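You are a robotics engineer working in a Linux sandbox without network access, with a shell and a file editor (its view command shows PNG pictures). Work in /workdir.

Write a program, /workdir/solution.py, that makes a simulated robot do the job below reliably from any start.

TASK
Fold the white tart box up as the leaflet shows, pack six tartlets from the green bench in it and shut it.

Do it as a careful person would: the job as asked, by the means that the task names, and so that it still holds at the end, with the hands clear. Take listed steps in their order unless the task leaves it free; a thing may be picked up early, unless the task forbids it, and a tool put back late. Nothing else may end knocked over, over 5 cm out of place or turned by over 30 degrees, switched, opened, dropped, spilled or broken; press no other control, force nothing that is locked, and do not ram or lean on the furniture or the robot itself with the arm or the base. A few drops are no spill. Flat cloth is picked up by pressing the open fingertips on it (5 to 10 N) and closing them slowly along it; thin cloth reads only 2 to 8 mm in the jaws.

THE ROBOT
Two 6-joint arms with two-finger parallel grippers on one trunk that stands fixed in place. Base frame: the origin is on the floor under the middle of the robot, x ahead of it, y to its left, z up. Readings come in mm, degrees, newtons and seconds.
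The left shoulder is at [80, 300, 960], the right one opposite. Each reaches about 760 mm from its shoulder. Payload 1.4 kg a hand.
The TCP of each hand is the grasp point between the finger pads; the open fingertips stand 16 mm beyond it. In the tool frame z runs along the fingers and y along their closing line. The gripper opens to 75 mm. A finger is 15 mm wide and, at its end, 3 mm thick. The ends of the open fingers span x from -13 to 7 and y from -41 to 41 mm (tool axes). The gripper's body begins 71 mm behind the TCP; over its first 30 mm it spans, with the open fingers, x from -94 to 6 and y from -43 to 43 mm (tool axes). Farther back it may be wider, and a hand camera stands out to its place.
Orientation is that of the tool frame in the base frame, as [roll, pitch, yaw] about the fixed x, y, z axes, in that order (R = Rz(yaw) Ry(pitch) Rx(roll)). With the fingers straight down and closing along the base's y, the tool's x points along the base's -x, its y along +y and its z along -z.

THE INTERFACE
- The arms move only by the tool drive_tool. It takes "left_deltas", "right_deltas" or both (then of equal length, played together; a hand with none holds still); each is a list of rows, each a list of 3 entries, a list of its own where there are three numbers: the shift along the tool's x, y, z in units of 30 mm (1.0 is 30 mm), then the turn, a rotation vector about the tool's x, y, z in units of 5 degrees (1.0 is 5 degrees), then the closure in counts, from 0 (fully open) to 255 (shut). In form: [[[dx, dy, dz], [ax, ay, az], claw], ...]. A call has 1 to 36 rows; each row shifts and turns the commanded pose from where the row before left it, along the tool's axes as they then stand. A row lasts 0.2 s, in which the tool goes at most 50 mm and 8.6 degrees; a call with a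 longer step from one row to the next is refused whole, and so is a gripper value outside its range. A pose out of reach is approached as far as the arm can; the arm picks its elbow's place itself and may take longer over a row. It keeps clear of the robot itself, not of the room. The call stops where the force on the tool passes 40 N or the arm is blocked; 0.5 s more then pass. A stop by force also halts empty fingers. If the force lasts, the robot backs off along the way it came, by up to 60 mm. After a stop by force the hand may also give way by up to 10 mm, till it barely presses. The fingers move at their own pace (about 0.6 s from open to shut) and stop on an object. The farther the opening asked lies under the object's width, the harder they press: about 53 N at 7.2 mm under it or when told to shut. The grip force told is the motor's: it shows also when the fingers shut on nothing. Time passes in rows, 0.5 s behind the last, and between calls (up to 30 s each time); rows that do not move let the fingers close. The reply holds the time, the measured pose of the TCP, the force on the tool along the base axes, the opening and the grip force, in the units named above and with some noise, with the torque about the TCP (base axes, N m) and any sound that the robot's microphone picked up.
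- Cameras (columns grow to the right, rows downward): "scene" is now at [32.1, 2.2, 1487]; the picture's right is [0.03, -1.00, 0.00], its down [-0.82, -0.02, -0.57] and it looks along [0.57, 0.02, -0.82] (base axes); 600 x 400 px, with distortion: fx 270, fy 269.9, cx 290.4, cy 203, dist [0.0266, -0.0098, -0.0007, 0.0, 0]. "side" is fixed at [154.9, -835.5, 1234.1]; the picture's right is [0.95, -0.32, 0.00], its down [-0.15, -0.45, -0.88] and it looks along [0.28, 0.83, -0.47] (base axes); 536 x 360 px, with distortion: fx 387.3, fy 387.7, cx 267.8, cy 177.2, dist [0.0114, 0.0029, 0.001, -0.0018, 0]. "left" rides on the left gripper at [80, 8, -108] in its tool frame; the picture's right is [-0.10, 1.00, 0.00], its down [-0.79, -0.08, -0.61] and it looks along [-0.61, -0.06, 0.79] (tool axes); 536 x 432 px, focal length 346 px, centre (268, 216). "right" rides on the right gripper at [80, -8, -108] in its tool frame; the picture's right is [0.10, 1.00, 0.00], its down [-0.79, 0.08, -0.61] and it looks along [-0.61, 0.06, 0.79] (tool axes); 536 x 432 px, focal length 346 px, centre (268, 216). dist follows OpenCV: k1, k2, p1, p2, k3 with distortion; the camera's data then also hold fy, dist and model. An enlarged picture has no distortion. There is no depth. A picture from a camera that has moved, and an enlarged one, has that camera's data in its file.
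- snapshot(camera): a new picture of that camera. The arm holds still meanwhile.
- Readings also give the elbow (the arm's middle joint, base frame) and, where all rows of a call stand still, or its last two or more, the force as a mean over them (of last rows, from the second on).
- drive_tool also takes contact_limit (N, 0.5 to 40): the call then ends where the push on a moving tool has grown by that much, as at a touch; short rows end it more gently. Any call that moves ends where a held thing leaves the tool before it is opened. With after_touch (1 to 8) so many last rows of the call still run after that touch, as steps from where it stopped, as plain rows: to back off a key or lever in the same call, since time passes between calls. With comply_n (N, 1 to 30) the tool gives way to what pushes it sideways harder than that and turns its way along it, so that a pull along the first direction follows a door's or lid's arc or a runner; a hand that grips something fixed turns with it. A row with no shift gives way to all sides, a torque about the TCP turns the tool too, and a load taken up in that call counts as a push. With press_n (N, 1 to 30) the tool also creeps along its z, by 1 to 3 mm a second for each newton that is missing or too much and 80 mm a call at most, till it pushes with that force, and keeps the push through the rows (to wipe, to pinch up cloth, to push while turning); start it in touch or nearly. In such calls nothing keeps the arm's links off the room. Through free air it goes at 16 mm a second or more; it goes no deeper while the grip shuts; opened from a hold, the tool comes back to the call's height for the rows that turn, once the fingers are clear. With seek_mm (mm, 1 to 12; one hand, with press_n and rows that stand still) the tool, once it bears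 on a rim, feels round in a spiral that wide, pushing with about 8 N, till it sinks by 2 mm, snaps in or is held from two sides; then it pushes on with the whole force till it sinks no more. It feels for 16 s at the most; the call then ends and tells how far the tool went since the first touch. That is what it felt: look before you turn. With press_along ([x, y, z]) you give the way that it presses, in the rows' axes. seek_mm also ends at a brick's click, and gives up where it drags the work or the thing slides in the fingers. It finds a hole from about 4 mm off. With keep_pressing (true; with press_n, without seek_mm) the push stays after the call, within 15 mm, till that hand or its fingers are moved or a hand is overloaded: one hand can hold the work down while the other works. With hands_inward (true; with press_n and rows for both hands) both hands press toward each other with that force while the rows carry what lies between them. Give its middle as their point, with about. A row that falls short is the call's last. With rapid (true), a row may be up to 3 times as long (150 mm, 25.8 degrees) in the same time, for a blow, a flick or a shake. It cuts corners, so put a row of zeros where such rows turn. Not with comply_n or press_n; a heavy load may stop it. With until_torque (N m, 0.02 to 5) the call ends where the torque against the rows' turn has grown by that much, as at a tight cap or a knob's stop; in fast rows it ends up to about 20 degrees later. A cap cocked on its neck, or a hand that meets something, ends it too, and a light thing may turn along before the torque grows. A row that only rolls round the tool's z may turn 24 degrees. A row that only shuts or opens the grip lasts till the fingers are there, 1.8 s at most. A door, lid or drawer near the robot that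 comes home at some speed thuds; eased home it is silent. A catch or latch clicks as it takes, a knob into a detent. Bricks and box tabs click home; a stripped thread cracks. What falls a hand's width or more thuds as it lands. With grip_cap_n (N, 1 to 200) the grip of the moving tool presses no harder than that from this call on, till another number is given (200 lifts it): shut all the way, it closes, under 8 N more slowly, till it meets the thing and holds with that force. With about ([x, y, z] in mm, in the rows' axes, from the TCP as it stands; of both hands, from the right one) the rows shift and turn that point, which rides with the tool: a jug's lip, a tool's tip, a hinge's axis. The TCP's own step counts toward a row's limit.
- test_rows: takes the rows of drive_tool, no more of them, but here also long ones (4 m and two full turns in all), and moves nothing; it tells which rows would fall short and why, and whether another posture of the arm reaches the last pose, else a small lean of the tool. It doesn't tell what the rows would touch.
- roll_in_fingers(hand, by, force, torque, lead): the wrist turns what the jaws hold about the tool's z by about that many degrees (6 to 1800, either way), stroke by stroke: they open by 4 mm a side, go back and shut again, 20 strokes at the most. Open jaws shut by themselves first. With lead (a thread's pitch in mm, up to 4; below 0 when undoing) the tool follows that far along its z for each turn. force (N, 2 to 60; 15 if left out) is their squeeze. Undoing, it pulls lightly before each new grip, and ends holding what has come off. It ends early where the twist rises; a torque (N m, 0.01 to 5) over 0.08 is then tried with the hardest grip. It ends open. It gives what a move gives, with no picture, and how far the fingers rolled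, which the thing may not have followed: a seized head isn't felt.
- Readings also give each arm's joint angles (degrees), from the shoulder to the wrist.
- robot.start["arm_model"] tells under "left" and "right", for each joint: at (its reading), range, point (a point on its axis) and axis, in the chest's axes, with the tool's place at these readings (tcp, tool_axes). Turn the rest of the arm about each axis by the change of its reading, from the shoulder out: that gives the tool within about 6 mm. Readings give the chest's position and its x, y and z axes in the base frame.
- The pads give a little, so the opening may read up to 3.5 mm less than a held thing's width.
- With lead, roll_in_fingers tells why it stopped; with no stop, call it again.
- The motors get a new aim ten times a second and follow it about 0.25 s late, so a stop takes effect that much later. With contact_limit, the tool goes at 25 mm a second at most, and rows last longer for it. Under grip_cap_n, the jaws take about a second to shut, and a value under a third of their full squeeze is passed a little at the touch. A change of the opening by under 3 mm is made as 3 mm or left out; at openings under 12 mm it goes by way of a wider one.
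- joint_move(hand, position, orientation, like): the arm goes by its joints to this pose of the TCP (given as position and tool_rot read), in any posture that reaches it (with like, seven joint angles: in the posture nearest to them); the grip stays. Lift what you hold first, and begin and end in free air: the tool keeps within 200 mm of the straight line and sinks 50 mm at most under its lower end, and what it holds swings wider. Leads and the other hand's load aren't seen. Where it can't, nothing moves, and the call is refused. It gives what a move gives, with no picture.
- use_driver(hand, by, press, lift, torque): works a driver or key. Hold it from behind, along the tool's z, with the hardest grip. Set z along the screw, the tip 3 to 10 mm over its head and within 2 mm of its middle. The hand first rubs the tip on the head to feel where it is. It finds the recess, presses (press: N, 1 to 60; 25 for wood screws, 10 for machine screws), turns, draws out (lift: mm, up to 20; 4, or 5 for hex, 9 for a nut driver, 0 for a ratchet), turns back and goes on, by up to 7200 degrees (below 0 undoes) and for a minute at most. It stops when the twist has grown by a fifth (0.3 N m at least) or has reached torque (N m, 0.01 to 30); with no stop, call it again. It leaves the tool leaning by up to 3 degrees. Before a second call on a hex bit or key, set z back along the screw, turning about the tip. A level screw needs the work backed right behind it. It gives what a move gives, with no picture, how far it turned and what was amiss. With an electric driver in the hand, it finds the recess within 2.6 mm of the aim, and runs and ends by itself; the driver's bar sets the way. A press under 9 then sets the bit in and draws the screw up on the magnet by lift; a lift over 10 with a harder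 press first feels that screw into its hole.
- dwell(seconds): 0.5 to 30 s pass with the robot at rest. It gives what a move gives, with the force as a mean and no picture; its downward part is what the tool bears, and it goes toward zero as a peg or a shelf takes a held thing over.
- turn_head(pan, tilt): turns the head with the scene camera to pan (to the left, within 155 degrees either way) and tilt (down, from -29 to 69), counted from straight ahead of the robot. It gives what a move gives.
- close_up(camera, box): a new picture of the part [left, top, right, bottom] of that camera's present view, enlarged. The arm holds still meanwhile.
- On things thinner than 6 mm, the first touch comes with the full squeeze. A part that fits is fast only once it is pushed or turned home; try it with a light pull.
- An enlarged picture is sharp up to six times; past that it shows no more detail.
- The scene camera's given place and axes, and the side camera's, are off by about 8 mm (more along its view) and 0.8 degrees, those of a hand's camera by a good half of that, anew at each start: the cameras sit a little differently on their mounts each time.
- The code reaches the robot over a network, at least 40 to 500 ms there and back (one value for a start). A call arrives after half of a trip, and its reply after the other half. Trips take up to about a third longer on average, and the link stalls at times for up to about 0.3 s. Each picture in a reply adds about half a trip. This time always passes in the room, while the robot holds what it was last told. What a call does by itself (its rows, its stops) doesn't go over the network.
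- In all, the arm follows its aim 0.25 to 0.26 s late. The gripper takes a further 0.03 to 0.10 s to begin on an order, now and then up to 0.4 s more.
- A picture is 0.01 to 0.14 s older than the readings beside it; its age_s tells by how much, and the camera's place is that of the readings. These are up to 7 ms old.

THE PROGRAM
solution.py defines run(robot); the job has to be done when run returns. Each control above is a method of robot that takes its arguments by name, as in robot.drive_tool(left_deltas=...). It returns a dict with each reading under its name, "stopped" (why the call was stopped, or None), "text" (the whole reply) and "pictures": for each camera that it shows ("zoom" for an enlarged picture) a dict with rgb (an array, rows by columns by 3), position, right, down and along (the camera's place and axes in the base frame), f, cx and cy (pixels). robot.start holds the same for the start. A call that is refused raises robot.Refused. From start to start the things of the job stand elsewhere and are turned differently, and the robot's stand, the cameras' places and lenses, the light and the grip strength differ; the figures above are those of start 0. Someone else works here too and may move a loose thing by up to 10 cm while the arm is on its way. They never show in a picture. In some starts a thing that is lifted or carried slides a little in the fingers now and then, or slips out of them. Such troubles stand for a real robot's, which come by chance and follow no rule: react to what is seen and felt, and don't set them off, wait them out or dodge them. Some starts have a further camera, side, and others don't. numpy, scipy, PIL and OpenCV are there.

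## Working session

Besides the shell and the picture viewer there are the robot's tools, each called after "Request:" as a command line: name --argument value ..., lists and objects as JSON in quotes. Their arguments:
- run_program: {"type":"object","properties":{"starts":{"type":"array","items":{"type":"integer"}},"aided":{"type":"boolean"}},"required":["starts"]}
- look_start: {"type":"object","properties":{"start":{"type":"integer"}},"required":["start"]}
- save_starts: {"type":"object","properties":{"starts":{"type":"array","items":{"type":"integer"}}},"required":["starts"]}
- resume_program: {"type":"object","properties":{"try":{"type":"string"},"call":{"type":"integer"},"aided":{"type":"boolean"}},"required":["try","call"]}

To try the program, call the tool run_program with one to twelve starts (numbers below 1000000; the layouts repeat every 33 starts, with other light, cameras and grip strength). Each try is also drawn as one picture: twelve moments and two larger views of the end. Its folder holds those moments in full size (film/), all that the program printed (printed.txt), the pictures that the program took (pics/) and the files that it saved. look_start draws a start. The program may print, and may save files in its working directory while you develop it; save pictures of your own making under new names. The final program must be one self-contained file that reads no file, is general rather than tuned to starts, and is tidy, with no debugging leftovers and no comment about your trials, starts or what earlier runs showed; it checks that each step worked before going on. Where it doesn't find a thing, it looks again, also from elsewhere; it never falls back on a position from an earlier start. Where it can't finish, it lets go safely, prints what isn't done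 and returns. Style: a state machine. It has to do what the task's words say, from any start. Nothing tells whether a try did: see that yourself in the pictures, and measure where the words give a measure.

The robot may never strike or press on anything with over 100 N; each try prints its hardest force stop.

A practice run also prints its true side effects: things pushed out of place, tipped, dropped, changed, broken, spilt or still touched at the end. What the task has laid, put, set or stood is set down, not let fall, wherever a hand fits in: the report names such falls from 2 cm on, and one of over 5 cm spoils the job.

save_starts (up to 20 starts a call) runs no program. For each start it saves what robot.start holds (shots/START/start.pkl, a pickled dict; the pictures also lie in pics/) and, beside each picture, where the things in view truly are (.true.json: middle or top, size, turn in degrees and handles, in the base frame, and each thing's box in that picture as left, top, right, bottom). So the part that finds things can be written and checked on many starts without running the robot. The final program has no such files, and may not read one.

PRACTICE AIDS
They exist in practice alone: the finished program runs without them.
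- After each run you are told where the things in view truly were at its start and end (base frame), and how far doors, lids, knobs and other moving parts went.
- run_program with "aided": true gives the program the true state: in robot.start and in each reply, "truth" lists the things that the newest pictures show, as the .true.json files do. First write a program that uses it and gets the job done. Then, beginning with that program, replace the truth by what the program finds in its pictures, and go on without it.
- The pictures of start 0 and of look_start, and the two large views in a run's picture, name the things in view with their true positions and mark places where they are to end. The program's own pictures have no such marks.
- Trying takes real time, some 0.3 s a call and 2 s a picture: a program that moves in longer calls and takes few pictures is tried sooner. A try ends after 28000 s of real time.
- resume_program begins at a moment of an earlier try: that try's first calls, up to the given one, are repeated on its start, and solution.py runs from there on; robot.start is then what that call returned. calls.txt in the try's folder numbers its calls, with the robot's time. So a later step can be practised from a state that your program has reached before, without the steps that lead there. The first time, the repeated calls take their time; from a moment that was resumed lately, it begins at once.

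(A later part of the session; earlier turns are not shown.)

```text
truly, parts that move: white tart box right side turns from 90 (shut) to 0 (open) degrees: 0 at the start, 0 to 137.1 on the way, 90.4 at the end; white tart box right back ear turns from 90 (shut) to 0 (open) degrees: 0 at the start, -3.8 to 155.3 on the way, 89.4 at the end; white tart box right front ear turns from 90 (shut) to 0 (open) degrees: -0 at the start, -3.6 to 149.4 on the way, 89.6 at the end; white tart box right lid wing turns from 90 (shut) to 0 (open) degrees: 0 at the start, 0 to 154.9 on the way, 89.6 at the end; white tart box back wall turns from 90 (shut) to 0 (open) degrees: -0 at the start, -0.9 to 86.2 on the way, 35.3 at the end; white tart box front wall turns from 90 (shut) to 0 (open) degrees: -0 at the start, -6.2 to 90.6 on the way, 89.7 at the end; white tart box wall top turns from 90 (shut) to 0 (open) degrees: -0 at the start, -0.5 to 81.1 on the way, 74.5 at the end; white tart box lid turns from 90 (shut) to 0 (open) degrees: -0 at the start, -0.9 to 1.8 on the way, -0.4 at the end
Setback in folding the far side: a row fell short
Setback in packing the six tartlets: stopped in row 10 (left hand): the held thing left the tool; the commanded pose is now the measured one
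Setback in packing the six tartlets: stopped in row 8 (left hand): the held thing left the tool; the commanded pose is now the measured one
Setback in packing the six tartlets: stopped in row 8 (left hand): the held thing left the tool; the commanded pose is now the measured one
Setback in packing the six tartlets: stopped in row 7 (left hand): the held thing left the tool; the commanded pose is now the measured one
Setback in packing the six tartlets: stopped in row 8 (left hand): the held thing left the tool; the commanded pose is now the measured one

start 6: the program ran to its end; ended at 1259 s after 626 calls; force stops 0; side effects: tartlet is still touched; picture: runs/097_start6/film.png
truly, at the start (base frame, mm): white tart box middle [472.0, -89.0, 751.0], turned -171.0 degrees; tartlet middle [462.0, 275.0, 760.0], turned 12.0 degrees; white tart box inside top [472.0, -91.0, 753.0], turned -171.0 degrees; tartlet middle [560.0, 267.0, 760.0], turned 112.0 degrees; tartlet middle [615.0, 168.0, 760.0], turned 75.0 degrees; tartlet middle [357.0, 287.0, 760.0], turned -39.0 degrees; tartlet middle [474.0, 149.0, 760.0], turned -3.0 degrees; tartlet middle [373.0, 141.0, 760.0], turned -82.0 degrees; white tart box right front ear middle [328.0, -6.0, 751.0], turned to -0.0 degrees (shut 90.0, open 0.0); white tart box right side middle [345.0, -110.0, 751.0], turned to 0.0 degrees (shut 90.0, open 0.0); white tart box right back ear middle [362.0, -212.0, 751.0], turned to 0.0 degrees (shut 90.0, open 0.0); white tart box front wall middle [455.0, 13.0, 751.0], turned to -0.0 degrees (shut 90.0, open 0.0); white tart box wall top middle [451.0, 41.0, 751.0], turned to -0.0 degrees (shut 90.0, open 0.0); white tart box inner wall middle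 [447.0, 68.0, 751.0], turned to -0.0 degrees (shut 90.0, open 0.0); white tart box back wall middle [489.0, -192.0, 751.0], turned to -0.0 degrees (shut 90.0, open 0.0); white tart box right lid wing middle [388.0, -311.0, 751.0], turned to 0.0 degrees (shut 90.0, open 0.0)
truly, at the end (base frame, mm): white tart box middle [417.0, -139.0, 751.0], turned 178.0 degrees; tartlet middle [473.0, -171.0, 763.0], turned -140.0 degrees; white tart box inside top [417.0, -141.0, 753.0], turned 178.0 degrees; tartlet middle [359.0, -109.0, 763.0], turned 23.0 degrees; tartlet middle [615.0, 168.0, 760.0], turned 75.0 degrees; tartlet middle [357.0, 292.0, 760.0], turned -37.0 degrees; tartlet middle [462.0, 275.0, 760.0], turned 12.0 degrees; tartlet middle [560.0, 267.0, 760.0], turned 112.0 degrees; white tart box lid flap middle [407.0, -381.0, 877.0], turned to 67.6 degrees (shut 90.0, open 0.0); white tart box right lid wing middle [311.0, -311.0, 835.0], turned to 92.7 degrees (shut 90.0, open 0.0); white tart box lid middle [410.0, -322.0, 817.0], turned to -1.0 degrees (shut 90.0, open 0.0); forked post middle [370.0, -680.0, 793.0], turned -90.0 degrees; white tart box left lid wing middle [509.0, -319.0, 835.0], turned to 92.3 degrees (shut 90.0, open 0.0); forked post middle [370.0, -750.0, 793.0], turned -90.0 degrees; white tart box right back ear middle [337.0, -212.0, 776.0], turned to 89.4 degrees (shut 90.0, open 0.0); apple ring middle [473.0, -656.0, 760.0], turned -90.0 degrees
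truly, parts that move: white tart box right front ear turns from 90 (shut) to 0 (open) degrees: -0 at the start, -9 to 148.7 on the way, 89.6 at the end; white tart box right side turns from 90 (shut) to 0 (open) degrees: 0 at the start, 0 to 140.4 on the way, 89.1 at the end; white tart box right back ear turns from 90 (shut) to 0 (open) degrees: 0 at the start, -9.2 to 154.9 on the way, 89.4 at the end; white tart box front wall turns from 90 (shut) to 0 (open) degrees: -0 at the start, -2.4 to 90.7 on the way, 89.5 at the end; white tart box wall top turns from 90 (shut) to 0 (open) degrees: -0 at the start, -0.4 to 83.6 on the way, 79.3 at the end; white tart box inner wall turns from 90 (shut) to 0 (open) degrees: -0 at the start, -0 to 125.1 on the way, 99.7 at the end; white tart box back wall turns from 90 (shut) to 0 (open) degrees: -0 at the start, -1.2 to 85.2 on the way, 33 at the end; white tart box right lid wing turns from 90 (shut) to 0 (open) degrees: 0 at the start, 0 to 155.6 on the way, 92.7 at the end
Setback in packing the six tartlets: stopped in row 7 (left hand): the held thing left the tool; the commanded pose is now the measured one
Setback in packing the six tartlets: stopped in row 9 (left hand): the held thing left the tool; the commanded pose is now the measured one
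Setback in packing the six tartlets: stopped in row 9 (left hand): the held thing left the tool; the commanded pose is now the measured one
Setback in packing the six tartlets: stopped in row 8 (left hand): the held thing left the tool; the commanded pose is now the measured one
Setback in packing the six tartlets: stopped in row 10 (left hand): the held thing left the tool; the commanded pose is now the measured one
Setback in packing the six tartlets: stopped in row 7 (left hand): the held thing left the tool; the commanded pose is now the measured one

start 7: the program ran to its end; ended at 1300 s after 578 calls; force stops 0; side effects: tartlet broken; tartlet is still touched; picture: runs/097_start7/film.png
truly, at the start (base frame, mm): white tart box middle [451.0, -178.0, 751.0], turned 173.0 degrees; tartlet middle [392.0, 79.0, 760.0], turned -86.0 degrees; white tart box inside top [451.0, -179.0, 753.0], turned 173.0 degrees; tartlet middle [586.0, 162.0, 760.0], turned 109.0 degrees; tartlet middle [479.0, 58.0, 760.0], turned -22.0 degrees; tartlet middle [635.0, 66.0, 760.0], turned 97.0 degrees; tartlet middle [481.0, 143.0, 760.0], turned 34.0 degrees; tartlet middle [392.0, 176.0, 760.0], turned -58.0 degrees; white tart box right front ear middle [337.0, -57.0, 751.0], turned to -0.0 degrees (shut 90.0, open 0.0); white tart box right side middle [324.0, -161.0, 751.0], turned to 0.0 degrees (shut 90.0, open 0.0); white tart box front wall middle [464.0, -75.0, 751.0], turned to -0.0 degrees (shut 90.0, open 0.0); white tart box wall top middle [468.0, -47.0, 751.0], turned to -0.0 degrees (shut 90.0, open 0.0); white tart box right back ear middle [311.0, -264.0, 751.0], turned to 0.0 degrees (shut 90.0, open 0.0); white tart box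 inner wall middle [472.0, -20.0, 751.0], turned to -0.0 degrees (shut 90.0, open 0.0); white tart box back wall middle [438.0, -280.0, 751.0], turned to -0.0 degrees (shut 90.0, open 0.0); white tart box right lid wing middle [308.0, -366.0, 751.0], turned to 0.0 degrees (shut 90.0, open 0.0)
truly, at the end (base frame, mm): white tart box middle [399.0, -141.0, 751.0], turned 175.0 degrees; tartlet middle [455.0, -175.0, 763.0], turned -77.0 degrees; white tart box inside top [399.0, -142.0, 753.0], turned 175.0 degrees; tartlet middle [586.0, 162.0, 760.0], turned 109.0 degrees; tartlet middle [484.0, 53.0, 760.0], turned -21.0 degrees; tartlet middle [635.0, 66.0, 760.0], turned 97.0 degrees; tartlet middle [481.0, 143.0, 760.0], turned 34.0 degrees; tartlet middle [392.0, 176.0, 760.0], turned -58.0 degrees; white tart box left front ear middle [479.0, -71.0, 776.0], turned to 89.6 degrees (shut 90.0, open 0.0); white tart box front wall middle [405.0, -62.0, 776.0], turned to 89.5 degrees (shut 90.0, open 0.0); white tart box inner wall middle [405.0, -69.0, 778.0], turned to 99.9 degrees (shut 90.0, open 0.0); white tart box wall top middle [405.0, -65.0, 801.0], turned to 79.1 degrees (shut 90.0, open 0.0); white tart box right front ear middle [330.0, -59.0, 776.0], turned to 89.6 degrees (shut 90.0, open 0.0); white tart box left side middle [502.0, -149.0, 776.0], turned to 90.5 degrees (shut 90.0, open 0.0); white tart box right side middle [295.0, -132.0, 776.0], turned to 89.1 degrees (shut 90.0, open 0.0); white tart box left back ear middle [468.0, -223.0, 776.0], turned to 89.4 degrees (shut 90.0, open 0.0)
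truly, parts that move: white tart box right front ear turns from 90 (shut) to 0 (open) degrees: -0 at the start, -3.8 to 149.3 on the way, 89.6 at the end; white tart box right side turns from 90 (shut) to 0 (open) degrees: 0 at the start, 0 to 137.2 on the way, 89.1 at the end; white tart box front wall turns from 90 (shut) to 0 (open) degrees: -0 at the start, -3.5 to 90.7 on the way, 89.5 at the end; white tart box wall top turns from 90 (shut) to 0 (open) degrees: -0 at the start, -0.4 to 84.2 on the way, 79.1 at the end; white tart box right back ear turns from 90 (shut) to 0 (open) degrees: 0 at the start, -3.9 to 154.1 on the way, 89.4 at the end; white tart box inner wall turns from 90 (shut) to 0 (open) degrees: -0 at the start, -0 to 127 on the way, 99.9 at the end; white tart box back wall turns from 90 (shut) to 0 (open) degrees: -0 at the start, -1.1 to 87 on the way, 35.6 at the end; white tart box right lid wing turns from 90 (shut) to 0 (open) degrees: 0 at the start, -1.1 to 153.6 on the way, 91 at the end
Setback in packing the six tartlets: stopped in row 10 (right hand): the held thing left the tool; the commanded pose is now the measured one
Setback in packing the six tartlets: stopped in row 10 (right hand): the held thing left the tool; the commanded pose is now the measured one
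Setback in packing the six tartlets: stopped in row 10 (right hand): the held thing left the tool; the commanded pose is now the measured one
Setback in packing the six tartlets: stopped in row 10 (right hand): the held thing left the tool; the commanded pose is now the measured one
Setback in packing the six tartlets: stopped in row 8 (right hand): the held thing left the tool; the commanded pose is now the measured one
Setback in packing the six tartlets: stopped in row 7 (right hand): the held thing left the tool; the commanded pose is now the measured one

start 8: the program ran to its end; ended at 1464 s after 561 calls; force stops 0; side effects: tartlet broken; tartlet is still touched; picture: runs/097_start8/film.png
truly, at the start (base frame, mm): white tart box middle [431.0, -85.0, 751.0], turned -175.0 degrees; tartlet middle [410.0, 164.0, 760.0], turned -93.0 degrees; white tart box inside top [432.0, -87.0, 753.0], turned -175.0 degrees; tartlet middle [369.0, 243.0, 760.0], turned -29.0 degrees; tartlet middle [496.0, 162.0, 760.0], turned -4.0 degrees; tartlet middle [609.0, 134.0, 760.0], turned 52.0 degrees; tartlet middle [622.0, 251.0, 760.0], turned 101.0 degrees; tartlet middle [453.0, 249.0, 760.0], turned 42.0 degrees; white tart box right side middle [303.0, -96.0, 751.0], turned to 0.0 degrees (shut 90.0, open 0.0); white tart box right back ear middle [312.0, -199.0, 751.0], turned to 0.0 degrees (shut 90.0, open 0.0); white tart box right front ear middle [294.0, 8.0, 751.0], turned to -0.0 degrees (shut 90.0, open 0.0); white tart box front wall middle [422.0, 18.0, 751.0], turned to -0.0 degrees (shut 90.0, open 0.0); white tart box back wall middle [441.0, -188.0, 751.0], turned to -0.0 degrees (shut 90.0, open 0.0); white tart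 box wall top middle [420.0, 46.0, 751.0], turned to -0.0 degrees (shut 90.0, open 0.0); white tart box inner wall middle [417.0, 73.0, 751.0], turned to -0.0 degrees (shut 90.0, open 0.0); white tart box right lid wing middle [332.0, -300.0, 751.0], turned to 0.0 degrees (shut 90.0, open 0.0)
truly, at the end (base frame, mm): white tart box middle [407.0, -136.0, 751.0], turned -170.0 degrees; tartlet middle [422.0, 121.0, 760.0], turned -76.0 degrees; white tart box inside top [408.0, -137.0, 753.0], turned -170.0 degrees; tartlet middle [369.0, 243.0, 760.0], turned -29.0 degrees; tartlet middle [496.0, 162.0, 760.0], turned -4.0 degrees; tartlet middle [609.0, 134.0, 760.0], turned 52.0 degrees; tartlet middle [622.0, 251.0, 760.0], turned 101.0 degrees; tartlet middle [453.0, 249.0, 760.0], turned 42.0 degrees; white tart box left front ear middle [467.0, -48.0, 776.0], turned to 89.6 degrees (shut 90.0, open 0.0); white tart box front wall middle [394.0, -58.0, 776.0], turned to 89.6 degrees (shut 90.0, open 0.0); white tart box wall top middle [394.0, -61.0, 801.0], turned to 77.0 degrees (shut 90.0, open 0.0); white tart box inner wall middle [395.0, -65.0, 778.0], turned to 101.9 degrees (shut 90.0, open 0.0); white tart box right front ear middle [320.0, -74.0, 776.0], turned to 89.6 degrees (shut 90.0, open 0.0); white tart box left side middle [509.0, -118.0, 776.0], turned to 90.9 degrees (shut 90.0, open 0.0); white tart box right side middle [304.0, -154.0, 776.0], turned to 89.3 degrees (shut 90.0, open 0.0); white tart box left back ear middle [495.0, -197.0, 776.0], turned to 89.5 degrees (shut 90.0, open 0.0)
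truly, parts that move: white tart box right side turns from 90 (shut) to 0 (open) degrees: 0 at the start, 0 to 137.3 on the way, 89.3 at the end; white tart box right back ear turns from 90 (shut) to 0 (open) degrees: 0 at the start, -4.1 to 153.8 on the way, 89.7 at the end; white tart box right front ear turns from 90 (shut) to 0 (open) degrees: -0 at the start, -3.9 to 149.7 on the way, 89.6 at the end; white tart box front wall turns from 90 (shut) to 0 (open) degrees: -0 at the start, -2.1 to 90.7 on the way, 89.6 at the end; white tart box back wall turns from 90 (shut) to 0 (open) degrees: -0 at the start, -0.4 to 87.3 on the way, 36.4 at the end; white tart box wall top turns from 90 (shut) to 0 (open) degrees: -0 at the start, -0.9 to 81.9 on the way, 77 at the end; white tart box inner wall turns from 90 (shut) to 0 (open) degrees: -0 at the start, -0 to 126.9 on the way, 101.9 at the end; white tart box right lid wing turns from 90 (shut) to 0 (open) degrees: 0 at the start, 0 to 155.4 on the way, 92 at the end
Setback in packing the six tartlets: stopped in row 8 (right hand): the held thing left the tool; the commanded pose is now the measured one
Setback in packing the six tartlets: stopped in row 7 (right hand): the held thing left the tool; the commanded pose is now the measured one
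Setback in packing the six tartlets: the tartlet slipped out
Setback in packing the six tartlets: stopped in row 7 (right hand): the held thing left the tool; the commanded pose is now the measured one
Setback in packing the six tartlets: stopped in row 7 (right hand): the held thing left the tool; the commanded pose is now the measured one
Setback in packing the six tartlets: stopped in row 7 (right hand): the held thing left the tool; the commanded pose is now the measured one

start 14: the program ran to its end; ended at 1190 s after 569 calls; force stops 0; side effects: tartlet is still touched; picture: runs/097_start14/film.png
truly, at the start (base frame, mm): white tart box middle [346.0, -171.0, 751.0], turned 150.0 degrees; tartlet middle [390.0, 75.0, 760.0], turned -10.0 degrees; white tart box inside top [346.0, -173.0, 753.0], turned 150.0 degrees; tartlet middle [476.0, 140.0, 760.0], turned 94.0 degrees; tartlet middle [295.0, 68.0, 760.0], turned -92.0 degrees; tartlet middle [560.0, 89.0, 760.0], turned 62.0 degrees; tartlet middle [375.0, 153.0, 760.0], turned 41.0 degrees; tartlet middle [290.0, 192.0, 760.0], turned -80.0 degrees; white tart box right side middle [235.0, -107.0, 751.0], turned to 0.0 degrees (shut 90.0, open 0.0); white tart box front wall middle [398.0, -81.0, 751.0], turned to -0.0 degrees (shut 90.0, open 0.0); white tart box right front ear middle [287.0, -16.0, 751.0], turned to -0.0 degrees (shut 90.0, open 0.0); white tart box wall top middle [412.0, -57.0, 751.0], turned to -0.0 degrees (shut 90.0, open 0.0); white tart box inner wall middle [425.0, -33.0, 751.0], turned to -0.0 degrees (shut 90.0, open 0.0); white tart box back wall middle [295.0, -261.0, 751.0], turned to -0.0 degrees (shut 90.0, open 0.0); white tart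 box right back ear middle [184.0, -197.0, 751.0], turned to 0.0 degrees (shut 90.0, open 0.0); white tart box left side middle [458.0, -235.0, 751.0], turned to 0.0 degrees (shut 90.0, open 0.0)
truly, at the end (base frame, mm): white tart box middle [402.0, -137.0, 751.0], turned 178.0 degrees; tartlet middle [346.0, -107.0, 763.0], turned 167.0 degrees; white tart box inside top [402.0, -138.0, 753.0], turned 178.0 degrees; tartlet middle [476.0, 140.0, 760.0], turned 94.0 degrees; tartlet middle [290.0, 192.0, 760.0], turned -80.0 degrees; tartlet middle [560.0, 89.0, 760.0], turned 62.0 degrees; tartlet middle [375.0, 153.0, 760.0], turned 41.0 degrees; tartlet middle [400.0, 68.0, 760.0], turned -8.0 degrees; white tart box front wall middle [405.0, -57.0, 776.0], turned to 89.5 degrees (shut 90.0, open 0.0); white tart box wall top middle [405.0, -61.0, 801.0], turned to 78.6 degrees (shut 90.0, open 0.0); white tart box inner wall middle [405.0, -64.0, 778.0], turned to 100.4 degrees (shut 90.0, open 0.0); white tart box right front ear middle [330.0, -58.0, 776.0], turned to 89.6 degrees (shut 90.0, open 0.0); white tart box left front ear middle [479.0, -63.0, 775.0], turned to 89.6 degrees (shut 90.0, open 0.0); white tart box right side middle [298.0, -133.0, 776.0], turned to 89.8 degrees (shut 90.0, open 0.0); white tart box left side middle [506.0, -140.0, 776.0], turned to 91.5 degrees (shut 90.0, open 0.0); white tart box right back ear middle [323.0, -210.0, 776.0], turned to 89.4 degrees (shut 90.0, open 0.0)
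truly, parts that move: white tart box right side turns from 90 (shut) to 0 (open) degrees: 0 at the start, 0 to 137 on the way, 89.8 at the end; white tart box front wall turns from 90 (shut) to 0 (open) degrees: -0 at the start, -5.5 to 90.7 on the way, 89.5 at the end; white tart box right front ear turns from 90 (shut) to 0 (open) degrees: -0 at the start, -3.6 to 149.2 on the way, 89.6 at the end; white tart box wall top turns from 90 (shut) to 0 (open) degrees: -0 at the start, -0.3 to 84.5 on the way, 78.6 at the end; white tart box inner wall turns from 90 (shut) to 0 (open) degrees: -0 at the start, -0 to 126.7 on the way, 100.4 at the end; white tart box back wall turns from 90 (shut) to 0 (open) degrees: -0 at the start, -1 to 83.5 on the way, 34.3 at the end; white tart box right back ear turns from 90 (shut) to 0 (open) degrees: 0 at the start, -3.7 to 154.8 on the way, 89.4 at the end; white tart box left side turns from 90 (shut) to 0 (open) degrees: 0 at the start, 0 to 148.1 on the way, 91.5 at the end
Setback in packing the six tartlets: stopped in row 9 (right hand): the held thing left the tool; the commanded pose is now the measured one
Setback in packing the six tartlets: stopped in row 9 (right hand): the held thing left the tool; the commanded pose is now the measured one
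Setback in packing the six tartlets: stopped in row 9 (right hand): the held thing left the tool; the commanded pose is now the measured one
Setback in packing the six tartlets: stopped in row 9 (right hand): the held thing left the tool; the commanded pose is now the measured one
Setback in packing the six tartlets: stopped in row 8 (right hand): the held thing left the tool; the commanded pose is now the measured one
Setback in packing the six tartlets: stopped in row 7 (right hand): the held thing left the tool; the commanded pose is now the measured one

start 15: the program ran to its end; ended at 585 s after 265 calls; force stops 0; side effects: none; picture: runs/097_start15/film.png
truly, at the start (base frame, mm): white tart box middle [427.0, -174.0, 751.0], turned 179.0 degrees; tartlet middle [333.0, 153.0, 760.0], turned -59.0 degrees; white tart box inside top [427.0, -176.0, 753.0], turned 179.0 degrees; tartlet middle [431.0, 196.0, 760.0], turned 55.0 degrees; tartlet middle [313.0, 77.0, 760.0], turned -83.0 degrees; tartlet middle [599.0, 83.0, 760.0], turned 88.0 degrees; tartlet middle [419.0, 67.0, 760.0], turned -20.0 degrees; tartlet middle [553.0, 166.0, 760.0], turned 123.0 degrees; white tart box right front ear middle [300.0, -68.0, 751.0], turned to -0.0 degrees (shut 90.0, open 0.0); white tart box right side middle [299.0, -173.0, 751.0], turned to 0.0 degrees (shut 90.0, open 0.0); white tart box front wall middle [429.0, -71.0, 751.0], turned to -0.0 degrees (shut 90.0, open 0.0); white tart box wall top middle [429.0, -43.0, 751.0], turned to -0.0 degrees (shut 90.0, open 0.0); white tart box inner wall middle [429.0, -15.0, 751.0], turned to -0.0 degrees (shut 90.0, open 0.0); white tart box right back ear middle [297.0, -276.0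, 751.0], turned to 0.0 degrees (shut 90.0, open 0.0); white tart box back wall middle [426.0, -278.0, 751.0], turned to -0.0 degrees (shut 90.0, open 0.0); white tart box left front ear middle [557.0, -71.0, 751.0], turned to -0.0 degrees (shut 90.0, open 0.0)
truly, at the end (base frame, mm): white tart box middle [365.0, -221.0, 752.0], turned 179.0 degrees; tartlet middle [333.0, 153.0, 760.0], turned -59.0 degrees; white tart box inside top [365.0, -222.0, 753.0], turned 179.0 degrees; tartlet middle [431.0, 196.0, 760.0], turned 55.0 degrees; tartlet middle [313.0, 77.0, 760.0], turned -83.0 degrees; tartlet middle [599.0, 83.0, 760.0], turned 88.0 degrees; tartlet middle [419.0, 67.0, 760.0], turned -20.0 degrees; tartlet middle [553.0, 166.0, 760.0], turned 123.0 degrees; white tart box right lid wing middle [244.0, -425.0, 752.0], turned to 0.1 degrees (shut 90.0, open 0.0); white tart box lid flap middle [361.0, -517.0, 752.0], turned to 0.2 degrees (shut 90.0, open 0.0); white tart box right back ear middle [254.0, -322.0, 776.0], turned to -5.3 degrees (shut 90.0, open 0.0); white tart box lid middle [363.0, -423.0, 751.0], turned to 0.1 degrees (shut 90.0, open 0.0); white tart box back wall middle [364.0, -324.0, 752.0], turned to -0.1 degrees (shut 90.0, open 0.0); white tart box left lid wing middle [481.0, -428.0, 752.0], turned to 0.5 degrees (shut 90.0, open 0.0); white tart box right side middle [258.0, -219.0, 776.0], turned to 83.0 degrees (shut 90.0, open 0.0); blue cooling block middle [275.0, 745.0, 785.0], turned 0.0 degrees
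truly, parts that move: white tart box right front ear turns from 90 (shut) to 0 (open) degrees: -0 at the start, -16.3 to 0.1 on the way, -4.7 at the end; white tart box right side turns from 90 (shut) to 0 (open) degrees: 0 at the start, 0 to 143.4 on the way, 83 at the end; white tart box front wall turns from 90 (shut) to 0 (open) degrees: -0 at the start, -0 to 1 on the way, 0 at the end; white tart box wall top turns from 90 (shut) to 0 (open) degrees: -0 at the start, -0 to 0.1 on the way, 0 at the end; white tart box inner wall turns from 90 (shut) to 0 (open) degrees: -0 at the start, -0 to 0.1 on the way, 0 at the end; white tart box right back ear turns from 90 (shut) to 0 (open) degrees: 0 at the start, -16.6 to 0 on the way, -5.3 at the end; white tart box back wall turns from 90 (shut) to 0 (open) degrees: -0 at the start, -1.2 to 0.2 on the way, -0.1 at the end; white tart box left front ear turns from 90 (shut) to 0 (open) degrees: -0 at the start, -0 to -0 on the way, -0 at the end
Setback in folding the near side: the jaws did not close on the near side
Setback in folding the near side: the jaws did not close on the near side
Setback in folding the near side: the jaws did not close on the near side
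Setback in folding the near side: the jaws did not close on the near side
Not done: folding the near side; folding the far side; folding the far front ear; folding the near front ear; folding the inner wall; locking the front wall; folding the far back ear; folding the near back ear; folding the back wall; folding the wings; folding the flap; packing the six tartlets; shutting the box

start 16: the program ran to its end; ended at 545 s after 242 calls; force stops 0; side effects: none; picture: runs/097_start16/film.png
truly, at the start (base frame, mm): white tart box middle [370.0, -342.0, 751.0], turned -171.0 degrees; tartlet middle [453.0, 23.0, 760.0], turned 70.0 degrees; white tart box inside top [370.0, -344.0, 753.0], turned -171.0 degrees; tartlet middle [375.0, 26.0, 760.0], turned 2.0 degrees; tartlet middle [467.0, 132.0, 760.0], turned 115.0 degrees; tartlet middle [268.0, 24.0, 760.0], turned -18.0 degrees; tartlet middle [434.0, -89.0, 760.0], turned -74.0 degrees; tartlet middle [289.0, 128.0, 760.0], turned 36.0 degrees; white tart box wall top middle [350.0, -212.0, 751.0], turned to -0.0 degrees (shut 90.0, open 0.0); white tart box front wall middle [354.0, -239.0, 751.0], turned to -0.0 degrees (shut 90.0, open 0.0); white tart box inner wall middle [346.0, -185.0, 751.0], turned to -0.0 degrees (shut 90.0, open 0.0); white tart box right front ear middle [227.0, -258.0, 751.0], turned to -0.0 degrees (shut 90.0, open 0.0); white tart box right side middle [243.0, -362.0, 751.0], turned to 0.0 degrees (shut 90.0, open 0.0); white tart box left front ear middle [481.0, -218.0, 751.0], turned to -0.0 degrees (shut 90.0, open 0.0); white tart box left side middle [497.0, -322.0, 751.0], turned to 0.0 degrees (shut 90.0, open 0.0); white tart box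 back wall middle [386.0, -444.0, 751.0], turned to -0.0 degrees (shut 90.0, open 0.0)
truly, at the end (base frame, mm): white tart box middle [344.0, -214.0, 752.0], turned 180.0 degrees; tartlet middle [387.0, 81.0, 760.0], turned 10.0 degrees; white tart box inside top [344.0, -216.0, 753.0], turned 180.0 degrees; tartlet middle [441.0, 208.0, 760.0], turned 12.0 degrees; tartlet middle [367.0, 155.0, 760.0], turned 10.0 degrees; tartlet middle [437.0, 280.0, 760.0], turned -32.0 degrees; tartlet middle [289.0, 128.0, 760.0], turned 36.0 degrees; tartlet middle [467.0, 132.0, 760.0], turned 115.0 degrees; white tart box right lid wing middle [225.0, -419.0, 752.0], turned to 0.0 degrees (shut 90.0, open 0.0); white tart box lid flap middle [343.0, -510.0, 752.0], turned to 0.0 degrees (shut 90.0, open 0.0); white tart box lid middle [344.0, -416.0, 751.0], turned to 0.0 degrees (shut 90.0, open 0.0); white tart box right back ear middle [235.0, -317.0, 775.0], turned to -0.9 degrees (shut 90.0, open 0.0); blue cooling block middle [225.0, 695.0, 785.0], turned 0.0 degrees; white tart box back wall middle [344.0, -318.0, 752.0], turned to -0.0 degrees (shut 90.0, open 0.0); white tart box left lid wing middle [462.0, -420.0, 752.0], turned to 0.3 degrees (shut 90.0, open 0.0); white tart box right side middle [236.0, -214.0, 776.0], turned to 79.5 degrees (shut 90.0, open 0.0)
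truly, parts that move: white tart box wall top turns from 90 (shut) to 0 (open) degrees: -0 at the start, -0 to -0 on the way, 0 at the end; white tart box front wall turns from 90 (shut) to 0 (open) degrees: -0 at the start, -0 to 0.1 on the way, 0 at the end; white tart box inner wall turns from 90 (shut) to 0 (open) degrees: -0 at the start, -0 to -0 on the way, -0 at the end; white tart box right front ear turns from 90 (shut) to 0 (open) degrees: -0 at the start, -0.1 to -0 on the way, -0.1 at the end; white tart box right side turns from 90 (shut) to 0 (open) degrees: 0 at the start, 0 to 133.8 on the way, 79.5 at the end; white tart box left front ear turns from 90 (shut) to 0 (open) degrees: -0 at the start, -0 to -0 on the way, -0 at the end; white tart box left side turns from 90 (shut) to 0 (open) degrees: 0 at the start, 0 to 0 on the way, 0 at the end; white tart box back wall turns from 90 (shut) to 0 (open) degrees: -0 at the start, -0 to 0.7 on the way, -0 at the end
Setback in making room for the box: stopped in row 9 (left hand): the held thing left the tool; the commanded pose is now the measured one
Setback in folding the near side: no pose of the hand will do for lifting the near side
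Setback in folding the near side: no pose of the hand will do for lifting the near side
Setback in folding the near side: no pose of the hand will do for lifting the near side
Setback in folding the near side: no pose of the hand will do for lifting the near side
Setback in folding the near side: no pose of the hand will do for lifting the near side

start 17: the program ran to its end; ended at 569 s after 280 calls; force stops 0; side effects: none; picture: runs/097_start17/film.png
truly, at the start (base frame, mm): white tart box middle [402.0, -122.0, 751.0], turned -174.0 degrees; tartlet middle [440.0, 127.0, 760.0], turned 2.0 degrees; white tart box inside top [403.0, -123.0, 753.0], turned -174.0 degrees; tartlet middle [440.0, 205.0, 760.0], turned 30.0 degrees; tartlet middle [548.0, 113.0, 760.0], turned 61.0 degrees; tartlet middle [354.0, 240.0, 760.0], turned -36.0 degrees; tartlet middle [327.0, 125.0, 760.0], turned -84.0 degrees; tartlet middle [552.0, 233.0, 760.0], turned 138.0 degrees; white tart box right front ear middle [263.0, -32.0, 751.0], turned to -0.0 degrees (shut 90.0, open 0.0); white tart box right side middle [274.0, -136.0, 751.0], turned to 0.0 degrees (shut 90.0, open 0.0); white tart box front wall middle [391.0, -18.0, 751.0], turned to -0.0 degrees (shut 90.0, open 0.0); white tart box wall top middle [388.0, 9.0, 751.0], turned to -0.0 degrees (shut 90.0, open 0.0); white tart box inner wall middle [385.0, 36.0, 751.0], turned to -0.0 degrees (shut 90.0, open 0.0); white tart box right back ear middle [286.0, -238.0, 751.0], turned to 0.0 degrees (shut 90.0, open 0.0); white tart box back wall middle [414.0, -225.0, 751.0], turned to -0.0 degrees (shut 90.0, open 0.0); white tart box left front ear middle [518.0, -3.0, 751.0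], turned to -0.0 degrees (shut 90.0, open 0.0)
truly, at the end (base frame, mm): white tart box middle [359.0, -219.0, 752.0], turned 178.0 degrees; tartlet middle [440.0, 127.0, 760.0], turned 2.0 degrees; white tart box inside top [359.0, -221.0, 753.0], turned 178.0 degrees; tartlet middle [440.0, 205.0, 760.0], turned 30.0 degrees; tartlet middle [548.0, 113.0, 760.0], turned 61.0 degrees; tartlet middle [354.0, 240.0, 760.0], turned -36.0 degrees; tartlet middle [327.0, 125.0, 760.0], turned -84.0 degrees; tartlet middle [552.0, 233.0, 760.0], turned 138.0 degrees; white tart box right lid wing middle [234.0, -420.0, 752.0], turned to 0.0 degrees (shut 90.0, open 0.0); white tart box lid flap middle [349.0, -515.0, 751.0], turned to -0.0 degrees (shut 90.0, open 0.0); white tart box lid middle [352.0, -421.0, 751.0], turned to 0.0 degrees (shut 90.0, open 0.0); white tart box right back ear middle [248.0, -318.0, 776.0], turned to -1.0 degrees (shut 90.0, open 0.0); white tart box back wall middle [356.0, -323.0, 752.0], turned to -0.0 degrees (shut 90.0, open 0.0); forked post middle [320.0, -730.0, 793.0], turned -90.0 degrees; white tart box left lid wing middle [470.0, -428.0, 752.0], turned to 0.4 degrees (shut 90.0, open 0.0); white tart box right side middle [252.0, -215.0, 776.0], turned to 82.0 degrees (shut 90.0, open 0.0)
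truly, parts that move: white tart box right front ear turns from 90 (shut) to 0 (open) degrees: -0 at the start, -4.5 to -0 on the way, -1 at the end; white tart box right side turns from 90 (shut) to 0 (open) degrees: 0 at the start, 0 to 137.7 on the way, 82 at the end; white tart box front wall turns from 90 (shut) to 0 (open) degrees: -0 at the start, -0 to 0.9 on the way, -0 at the end; white tart box wall top turns from 90 (shut) to 0 (open) degrees: -0 at the start, -0 to -0 on the way, -0 at the end; white tart box inner wall turns from 90 (shut) to 0 (open) degrees: -0 at the start, -0 to -0 on the way, 0 at the end; white tart box right back ear turns from 90 (shut) to 0 (open) degrees: 0 at the start, -4.7 to 0 on the way, -1 at the end; white tart box back wall turns from 90 (shut) to 0 (open) degrees: -0 at the start, -1 to 0.3 on the way, -0 at the end; white tart box left front ear turns from 90 (shut) to 0 (open) degrees: -0 at the start, -0 to -0 on the way, -0 at the end
Not done: folding the near side; folding the far side; folding the far front ear; folding the near front ear; folding the inner wall; locking the front wall; folding the far back ear; folding the near back ear; folding the back wall; folding the wings; folding the flap; packing the six tartlets; shutting the box

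start 18: the program ran to its end; ended at 329 s after 146 calls; force stops 0; side effects: tartlet broken; picture: runs/097_start18/film.png
truly, at the start (base frame, mm): white tart box middle [440.0, -259.0, 751.0], turned -176.0 degrees; tartlet middle [335.0, 91.0, 760.0], turned -82.0 degrees; white tart box inside top [440.0, -261.0, 753.0], turned -176.0 degrees; tartlet middle [293.0, -53.0, 760.0], turned -101.0 degrees; tartlet middle [604.0, -8.0, 760.0], turned 147.0 degrees; tartlet middle [422.0, -28.0, 760.0], turned -6.0 degrees; tartlet middle [520.0, -25.0, 760.0], turned 70.0 degrees; tartlet middle [414.0, 93.0, 760.0], turned 50.0 degrees; white tart box right side middle [312.0, -269.0, 751.0], turned to 0.0 degrees (shut 90.0, open 0.0); white tart box right front ear middle [304.0, -164.0, 751.0], turned to -0.0 degrees (shut 90.0, open 0.0); white tart box front wall middle [432.0, -156.0, 751.0], turned to -0.0 degrees (shut 90.0, open 0.0); white tart box wall top middle [430.0, -128.0, 751.0], turned to -0.0 degrees (shut 90.0, open 0.0); white tart box right back ear middle [319.0, -372.0, 751.0], turned to 0.0 degrees (shut 90.0, open 0.0); white tart box inner wall middle [428.0, -101.0, 751.0], turned to -0.0 degrees (shut 90.0, open 0.0); white tart box back wall middle [448.0, -363.0, 751.0], turned to -0.0 degrees (shut 90.0, open 0.0); white tart box left side middle [568.0, -250.0, 751.0], turned to 0.0 degrees (shut 90.0, open 0.0)
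truly, at the end (base frame, mm): white tart box middle [440.0, -259.0, 751.0], turned -176.0 degrees; tartlet middle [335.0, 91.0, 760.0], turned -82.0 degrees; white tart box inside top [440.0, -261.0, 753.0], turned -176.0 degrees; tartlet middle [293.0, -53.0, 760.0], turned -101.0 degrees; tartlet middle [605.0, -11.0, 760.0], turned 147.0 degrees; tartlet middle [422.0, -28.0, 760.0], turned -6.0 degrees; tartlet middle [520.0, -25.0, 760.0], turned 70.0 degrees; tartlet middle [414.0, 93.0, 760.0], turned 50.0 degrees; white tart box left front ear middle [560.0, -145.0, 751.0], turned to -0.0 degrees (shut 90.0, open 0.0); white tart box inner wall middle [428.0, -101.0, 751.0], turned to -0.0 degrees (shut 90.0, open 0.0); white tart box wall top middle [430.0, -128.0, 751.0], turned to -0.0 degrees (shut 90.0, open 0.0); white tart box front wall middle [432.0, -156.0, 751.0], turned to -0.0 degrees (shut 90.0, open 0.0); white tart box left side middle [568.0, -250.0, 751.0], turned to 0.0 degrees (shut 90.0, open 0.0); blue cooling block middle [275.0, 645.0, 785.0], turned 0.0 degrees; tart box leaflet middle [699.0, -290.0, 883.0], turned -90.0 degrees; white tart box right front ear middle [304.0, -164.0, 751.0], turned to -0.0 degrees (shut 90.0, open 0.0)
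truly, parts that move: white tart box right side turns from 90 (shut) to 0 (open) degrees: 0 at the start, 0 to 0 on the way, 0 at the end; white tart box right front ear turns from 90 (shut) to 0 (open) degrees: -0 at the start, -0 to -0 on the way, -0 at the end; white tart box front wall turns from 90 (shut) to 0 (open) degrees: -0 at the start, -0 to -0 on the way, -0 at the end; white tart box wall top turns from 90 (shut) to 0 (open) degrees: -0 at the start, -0 to -0 on the way, -0 at the end; white tart box right back ear turns from 90 (shut) to 0 (open) degrees: 0 at the start, 0 to 0 on the way, 0 at the end; white tart box inner wall turns from 90 (shut) to 0 (open) degrees: -0 at the start, -0 to -0 on the way, -0 at the end; white tart box back wall turns from 90 (shut) to 0 (open) degrees: -0 at the start, -0 to -0 on the way, -0 at the end; white tart box left side turns from 90 (shut) to 0 (open) degrees: 0 at the start, 0 to 0 on the way, 0 at the end
Setback in making room for the box: stopped in row 6 (right hand): the held thing left the tool; the commanded pose is now the measured one
Setback in making room for the box: stopped in row 10 (right hand): the held thing left the tool; the commanded pose is now the measured one
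Setback in making room for the box: a pose is out of reach
Setback in making room for the box: a pose is out of reach
Setback in making room for the box: a pose is out of reach
Setback in making room for the box: a pose is out of reach

start 19: the program ran to its end; ended at 415 s after 196 calls; force stops 0; side effects: tartlet broken; tartlet is still touched; picture: runs/097_start19/film.png
truly, at the start (base frame, mm): white tart box middle [511.0, -299.0, 751.0], turned 156.0 degrees; tartlet middle [451.0, 75.0, 760.0], turned -56.0 degrees; white tart box inside top [511.0, -300.0, 753.0], turned 156.0 degrees; tartlet middle [619.0, 86.0, 760.0], turned 105.0 degrees; tartlet middle [615.0, -47.0, 760.0], turned 91.0 degrees; tartlet middle [538.0, 74.0, 760.0], turned 40.0 degrees; tartlet middle [450.0, -40.0, 760.0], turned -59.0 degrees; tartlet middle [533.0, -22.0, 760.0], turned -8.0 degrees; white tart box right side middle [394.0, -246.0, 751.0], turned to 0.0 degrees (shut 90.0, open 0.0); white tart box right front ear middle [437.0, -150.0, 751.0], turned to -0.0 degrees (shut 90.0, open 0.0); white tart box right back ear middle [352.0, -340.0, 751.0], turned to 0.0 degrees (shut 90.0, open 0.0); white tart box front wall middle [554.0, -204.0, 751.0], turned to -0.0 degrees (shut 90.0, open 0.0); white tart box back wall middle [469.0, -393.0, 751.0], turned to -0.0 degrees (shut 90.0, open 0.0); white tart box wall top middle [566.0, -179.0, 751.0], turned to -0.0 degrees (shut 90.0, open 0.0); white tart box inner wall middle [577.0, -154.0, 751.0], turned to -0.0 degrees (shut 90.0, open 0.0); white tart box right lid wing middle [319.0, -437.0, 751.0], turned to 0.0 degrees (shut 90.0, open 0.0)
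truly, at the end (base frame, mm): white tart box middle [511.0, -299.0, 751.0], turned 156.0 degrees; tartlet middle [441.0, 174.0, 760.0], turned 9.0 degrees; white tart box inside top [511.0, -300.0, 753.0], turned 156.0 degrees; tartlet middle [619.0, 86.0, 760.0], turned 105.0 degrees; tartlet middle [615.0, -47.0, 760.0], turned 91.0 degrees; tartlet middle [538.0, 74.0, 760.0], turned 40.0 degrees; tartlet middle [463.0, -44.0, 760.0], turned -55.0 degrees; tartlet middle [451.0, 75.0, 760.0], turned -56.0 degrees; white tart box right front ear middle [437.0, -150.0, 751.0], turned to -0.0 degrees (shut 90.0, open 0.0); white tart box inner wall middle [577.0, -154.0, 751.0], turned to -0.0 degrees (shut 90.0, open 0.0); white tart box wall top middle [566.0, -179.0, 751.0], turned to -0.0 degrees (shut 90.0, open 0.0); white tart box front wall middle [554.0, -204.0, 751.0], turned to -0.0 degrees (shut 90.0, open 0.0); white tart box right side middle [394.0, -246.0, 751.0], turned to 0.0 degrees (shut 90.0, open 0.0); white tart box right lid wing middle [319.0, -437.0, 751.0], turned to 0.0 degrees (shut 90.0, open 0.0); white tart box lid flap middle [390.0, -569.0, 751.0], turned to 0.0 degrees (shut 90.0, open 0.0); white tart box right back ear middle [352.0, -340.0, 751.0], turned to 0.0 degrees (shut 90.0, open 0.0)
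truly, parts that move: white tart box right side turns from 90 (shut) to 0 (open) degrees: 0 at the start, 0 to 0 on the way, 0 at the end; white tart box right front ear turns from 90 (shut) to 0 (open) degrees: -0 at the start, -0 to -0 on the way, -0 at the end; white tart box right back ear turns from 90 (shut) to 0 (open) degrees: 0 at the start, 0 to 0 on the way, 0 at the end; white tart box front wall turns from 90 (shut) to 0 (open) degrees: -0 at the start, -0 to -0 on the way, -0 at the end; white tart box back wall turns from 90 (shut) to 0 (open) degrees: -0 at the start, -0 to -0 on the way, -0 at the end; white tart box wall top turns from 90 (shut) to 0 (open) degrees: -0 at the start, -0 to -0 on the way, -0 at the end; white tart box inner wall turns from 90 (shut) to 0 (open) degrees: -0 at the start, -0 to -0 on the way, -0 at the end; white tart box right lid wing turns from 90 (shut) to 0 (open) degrees: 0 at the start, 0 to 0 on the way, 0 at the end
Setback in making room for the box: stopped in row 9 (left hand): the held thing left the tool; the commanded pose is now the measured one
Setback in making room for the box: stopped in row 10 (left hand): the held thing left the tool; the commanded pose is now the measured one
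Setback in making room for the box: stopped in row 8 (left hand): the held thing left the tool; the commanded pose is now the measured one
Setback in making room for the box: stopped in row 7 (left hand): the held thing left the tool; the commanded pose is now the measured one
Setback in making room for the box: stopped in row 7 (left hand): the held thing left the tool; the commanded pose is now the measured one
Setback in making room for the box: stopped in row 7 (left hand): the held thing left the tool; the commanded pose is now the measured one
```

```bash
cd /workdir; for s in 1 2 7 8 14 18 19; do echo "== $s"; grep -E "^transfer|> picked|> set|SETBACK" runs/097_start$s/log.txt | sed 's/  */ /g; s/\[ /[/g' | cut -c1-140 | head -9; done; grep -n "drive_tool" runs/097_start1/calls.txt | sed -n 40,48p | cut -c1-600
```

```text
== 1
transfer left 0 [482.6 42.5] -111.4 [446. 228.] -10.6
SETBACK stopped in row 7 (left hand): the held thing left the tool; the commanded pose is now the measured one ['make_room:1932', 'transfer:
transfer left 0 [483.3 42.2] -121.3 [446. 228.] -10.6
SETBACK stopped in row 7 (left hand): the held thing left the tool; the commanded pose is now the measured one ['make_room:1932', 'transfer:
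transfer left 0 [483.2 42.3] -121.3 [446. 228.] -10.6
SETBACK stopped in row 7 (left hand): the held thing left the tool; the commanded pose is now the measured one ['make_room:1932', 'transfer:
transfer left 0 [485. 41.6] -121.3 [446. 228.] -10.6
SETBACK stopped in row 10 (left hand): the held thing left the tool; the commanded pose is now the measured one ['make_room:1932', 'transfer
transfer left 0 [482.1 43.9] -111.2 [446. 228.] -10.6
== 2
SETBACK a row fell short ['with_room:1939', 'raise_side:1433', 'let_go:1206'] box[421. -208.] y181 t0 fbe=-13 fs=85 ffe=-13
transfer right 24 [423.8 124.5] 49.4 [495.9 -167.6] 6.9
 > picked tart-tcp [2.9 -0.3 -11.5] in box [-38. -270. 10.] tilt 0.0 err [-2.7 -1.2 -0.2] w 42.6 g 2.9
 > set tart-tcp [5.6 0.3 -8.3] in box [-56. 32. 16.] tilt 1.0 err [1. -0.3 0.3] w 42.6 g 3.0
transfer left 16 [504.2 159.3] -17.6 [374.1 -130.4] -83.9
SETBACK stopped in row 10 (left hand): the held thing left the tool; the commanded pose is now the measured one ['pack:2127', 'pack_next:196
transfer left 16 [504.7 161.5] -17.3 [374.3 -130.3] -83.8
SETBACK stopped in row 8 (left hand): the held thing left the tool; the commanded pose is now the measured one ['pack:2127', 'pack_next:1965
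transfer left 16 [505.2 162.6] -17.2 [374.2 -130.3] -83.9
== 7
transfer right 0 [394.6 77.6] 128.5 [461.2 -168.5] 128.1
SETBACK stopped in row 10 (right hand): the held thing left the tool; the commanded pose is now the measured one ['pack:2130', 'pack_next:19
transfer right 0 [392.2 75.6] 118.5 [461.1 -168.4] 128.2
SETBACK stopped in row 10 (right hand): the held thing left the tool; the commanded pose is now the measured one ['pack:2130', 'pack_next:19
transfer right 0 [388.3 73.8] 118.7 [457.1 -175.9] 127.4
 > picked tart-tcp [-0. 0.9 -12. ] in box [30. -214. 10.] tilt 0.0 err [1. -2.4 1.8] w 42.6 g 2.7
 > set tart-tcp [1.2 -0.3 -10.8] in box [-59. 29. 14.] tilt 0.0 err [-0.6 -0.3 0.3] w 42.6 g 2.6
transfer right 24 [480.8 56.7] 40.3 [461.8 -119.2] 74.2
SETBACK stopped in row 10 (right hand): the held thing left the tool; the commanded pose is now the measured one ['pack:2127', 'pack_next:19
== 8
transfer right 24 [406.1 157.6] 52.9 [456.4 -170.1] -11.9
SETBACK stopped in row 8 (right hand): the held thing left the tool; the commanded pose is now the measured one ['pack:2130', 'pack_next:196
transfer right 24 [406.9 159. ] 52.9 [456.4 -170. ] -11.8
SETBACK stopped in row 7 (right hand): the held thing left the tool; the commanded pose is now the measured one ['pack:2130', 'pack_next:196
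transfer right 24 [406.7 159. ] 52.9 [460. -115.8] 4.7
 > picked tart-tcp [-11.1 -0.6 -20.3] in box [16. -300. 10.] tilt 0.0 err [6.1 1. 9.9] w 41.1 g 1.2
SETBACK the tartlet slipped out ['pack:2130', 'pack_next:1965', 'transfer:1899'] box[406. -134.] y176 t0 
transfer right 24 [416.2 116.2] 49.4 [460. -115.8] 4.7
SETBACK stopped in row 7 (right hand): the held thing left the tool; the commanded pose is now the measured one ['pack:2130', 'pack_next:196
== 14
transfer right 0 [295.3 65.1] 57.2 [347.4 -109.9] -46.5
 > picked tart-tcp [-1.2 0.4 -12.3] in box [112. -200. 10.] tilt 0.0 err [1.9 0.2 2.2] w 42.6 g 2.3
 > set tart-tcp [-1.7 0.7 -10.5] in box [57. -28. 16.] tilt 1.0 err [-0.7 0. 1.5] w 42.6 g 3.0
transfer right 16 [390.3 71.3] 58.3 [458.6 -172.2] -2.2
SETBACK stopped in row 9 (right hand): the held thing left the tool; the commanded pose is now the measured one ['pack:2127', 'pack_next:196
transfer right 16 [393.5 69.5] 57.9 [458.6 -172.1] -2.2
SETBACK stopped in row 9 (right hand): the held thing left the tool; the commanded pose is now the measured one ['pack:2127', 'pack_next:196
transfer right 16 [394.6 69. ] 47.8 [458.6 -172.1] -2.2
SETBACK stopped in row 9 (right hand): the held thing left the tool; the commanded pose is now the measured one ['pack:2127', 'pack_next:196
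== 18
transfer right 31 [592.4 -8.7] 28.7 [444. 174.] 51.0
SETBACK stopped in row 6 (right hand): the held thing left the tool; the commanded pose is now the measured one ['make_room:1932', 'transfer
transfer right 31 [592.6 -10.7] 28.5 [444. 174.] 51.0
SETBACK stopped in row 10 (right hand): the held thing left the tool; the commanded pose is now the measured one ['make_room:1932', 'transfe
transfer right 31 [593.4 -10.9] 28.5 [444. 174.] 51.0
SETBACK a pose is out of reach ['make_room:1932', 'transfer:1889', 'lower:1873'] box[440. -259.] y184 t0 
transfer right 31 [593.4 -10.9] 28.5 [444. 174.] 51.0
SETBACK a pose is out of reach ['make_room:1932', 'transfer:1889', 'lower:1873'] box[440. -259.] y184 t0 
transfer right 31 [593.6 -10.9] 28.4 [444. 174.] 51.0
== 19
transfer left 24 [534.5 -23.8] -34.3 [440. 174.] -18.3
 > picked tart-tcp [7.8 3.6 -10.3] in box [92. -265. 10.] tilt 0.0 err [-1.2 -1.1 -0.5] w 42.9 g 2.6
 > set tart-tcp [9.8 2.4 -9.9] in box [256. -404. 13.] tilt 0.0 err [1.1 0.3 1.9] w 42.9 g 2.9
transfer left 0 [451.3 -41.2] 58.9 [476. 246.] -7.4
SETBACK stopped in row 9 (left hand): the held thing left the tool; the commanded pose is now the measured one ['make_room:1932', 'transfer:
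transfer left 0 [451.9 -41.6] 58.9 [476. 246.] -7.4
SETBACK stopped in row 10 (left hand): the held thing left the tool; the commanded pose is now the measured one ['make_room:1932', 'transfer
transfer left 0 [457.3 -45.4] 69.0 [476. 246.] -7.4
SETBACK stopped in row 8 (left hand): the held thing left the tool; the commanded pose is now the measured one ['make_room:1932', 'transfer:
101:101 197.3 s drive_tool
102:102 198.5 s drive_tool
104:104 200.9 s drive_tool
105:105 202.1 s drive_tool
106:106 203.3 s drive_tool
107:107 204.5 s drive_tool
108:108 205.7 s drive_tool
109:109 209.2 s drive_tool
110:110 210.6 s drive_tool
```

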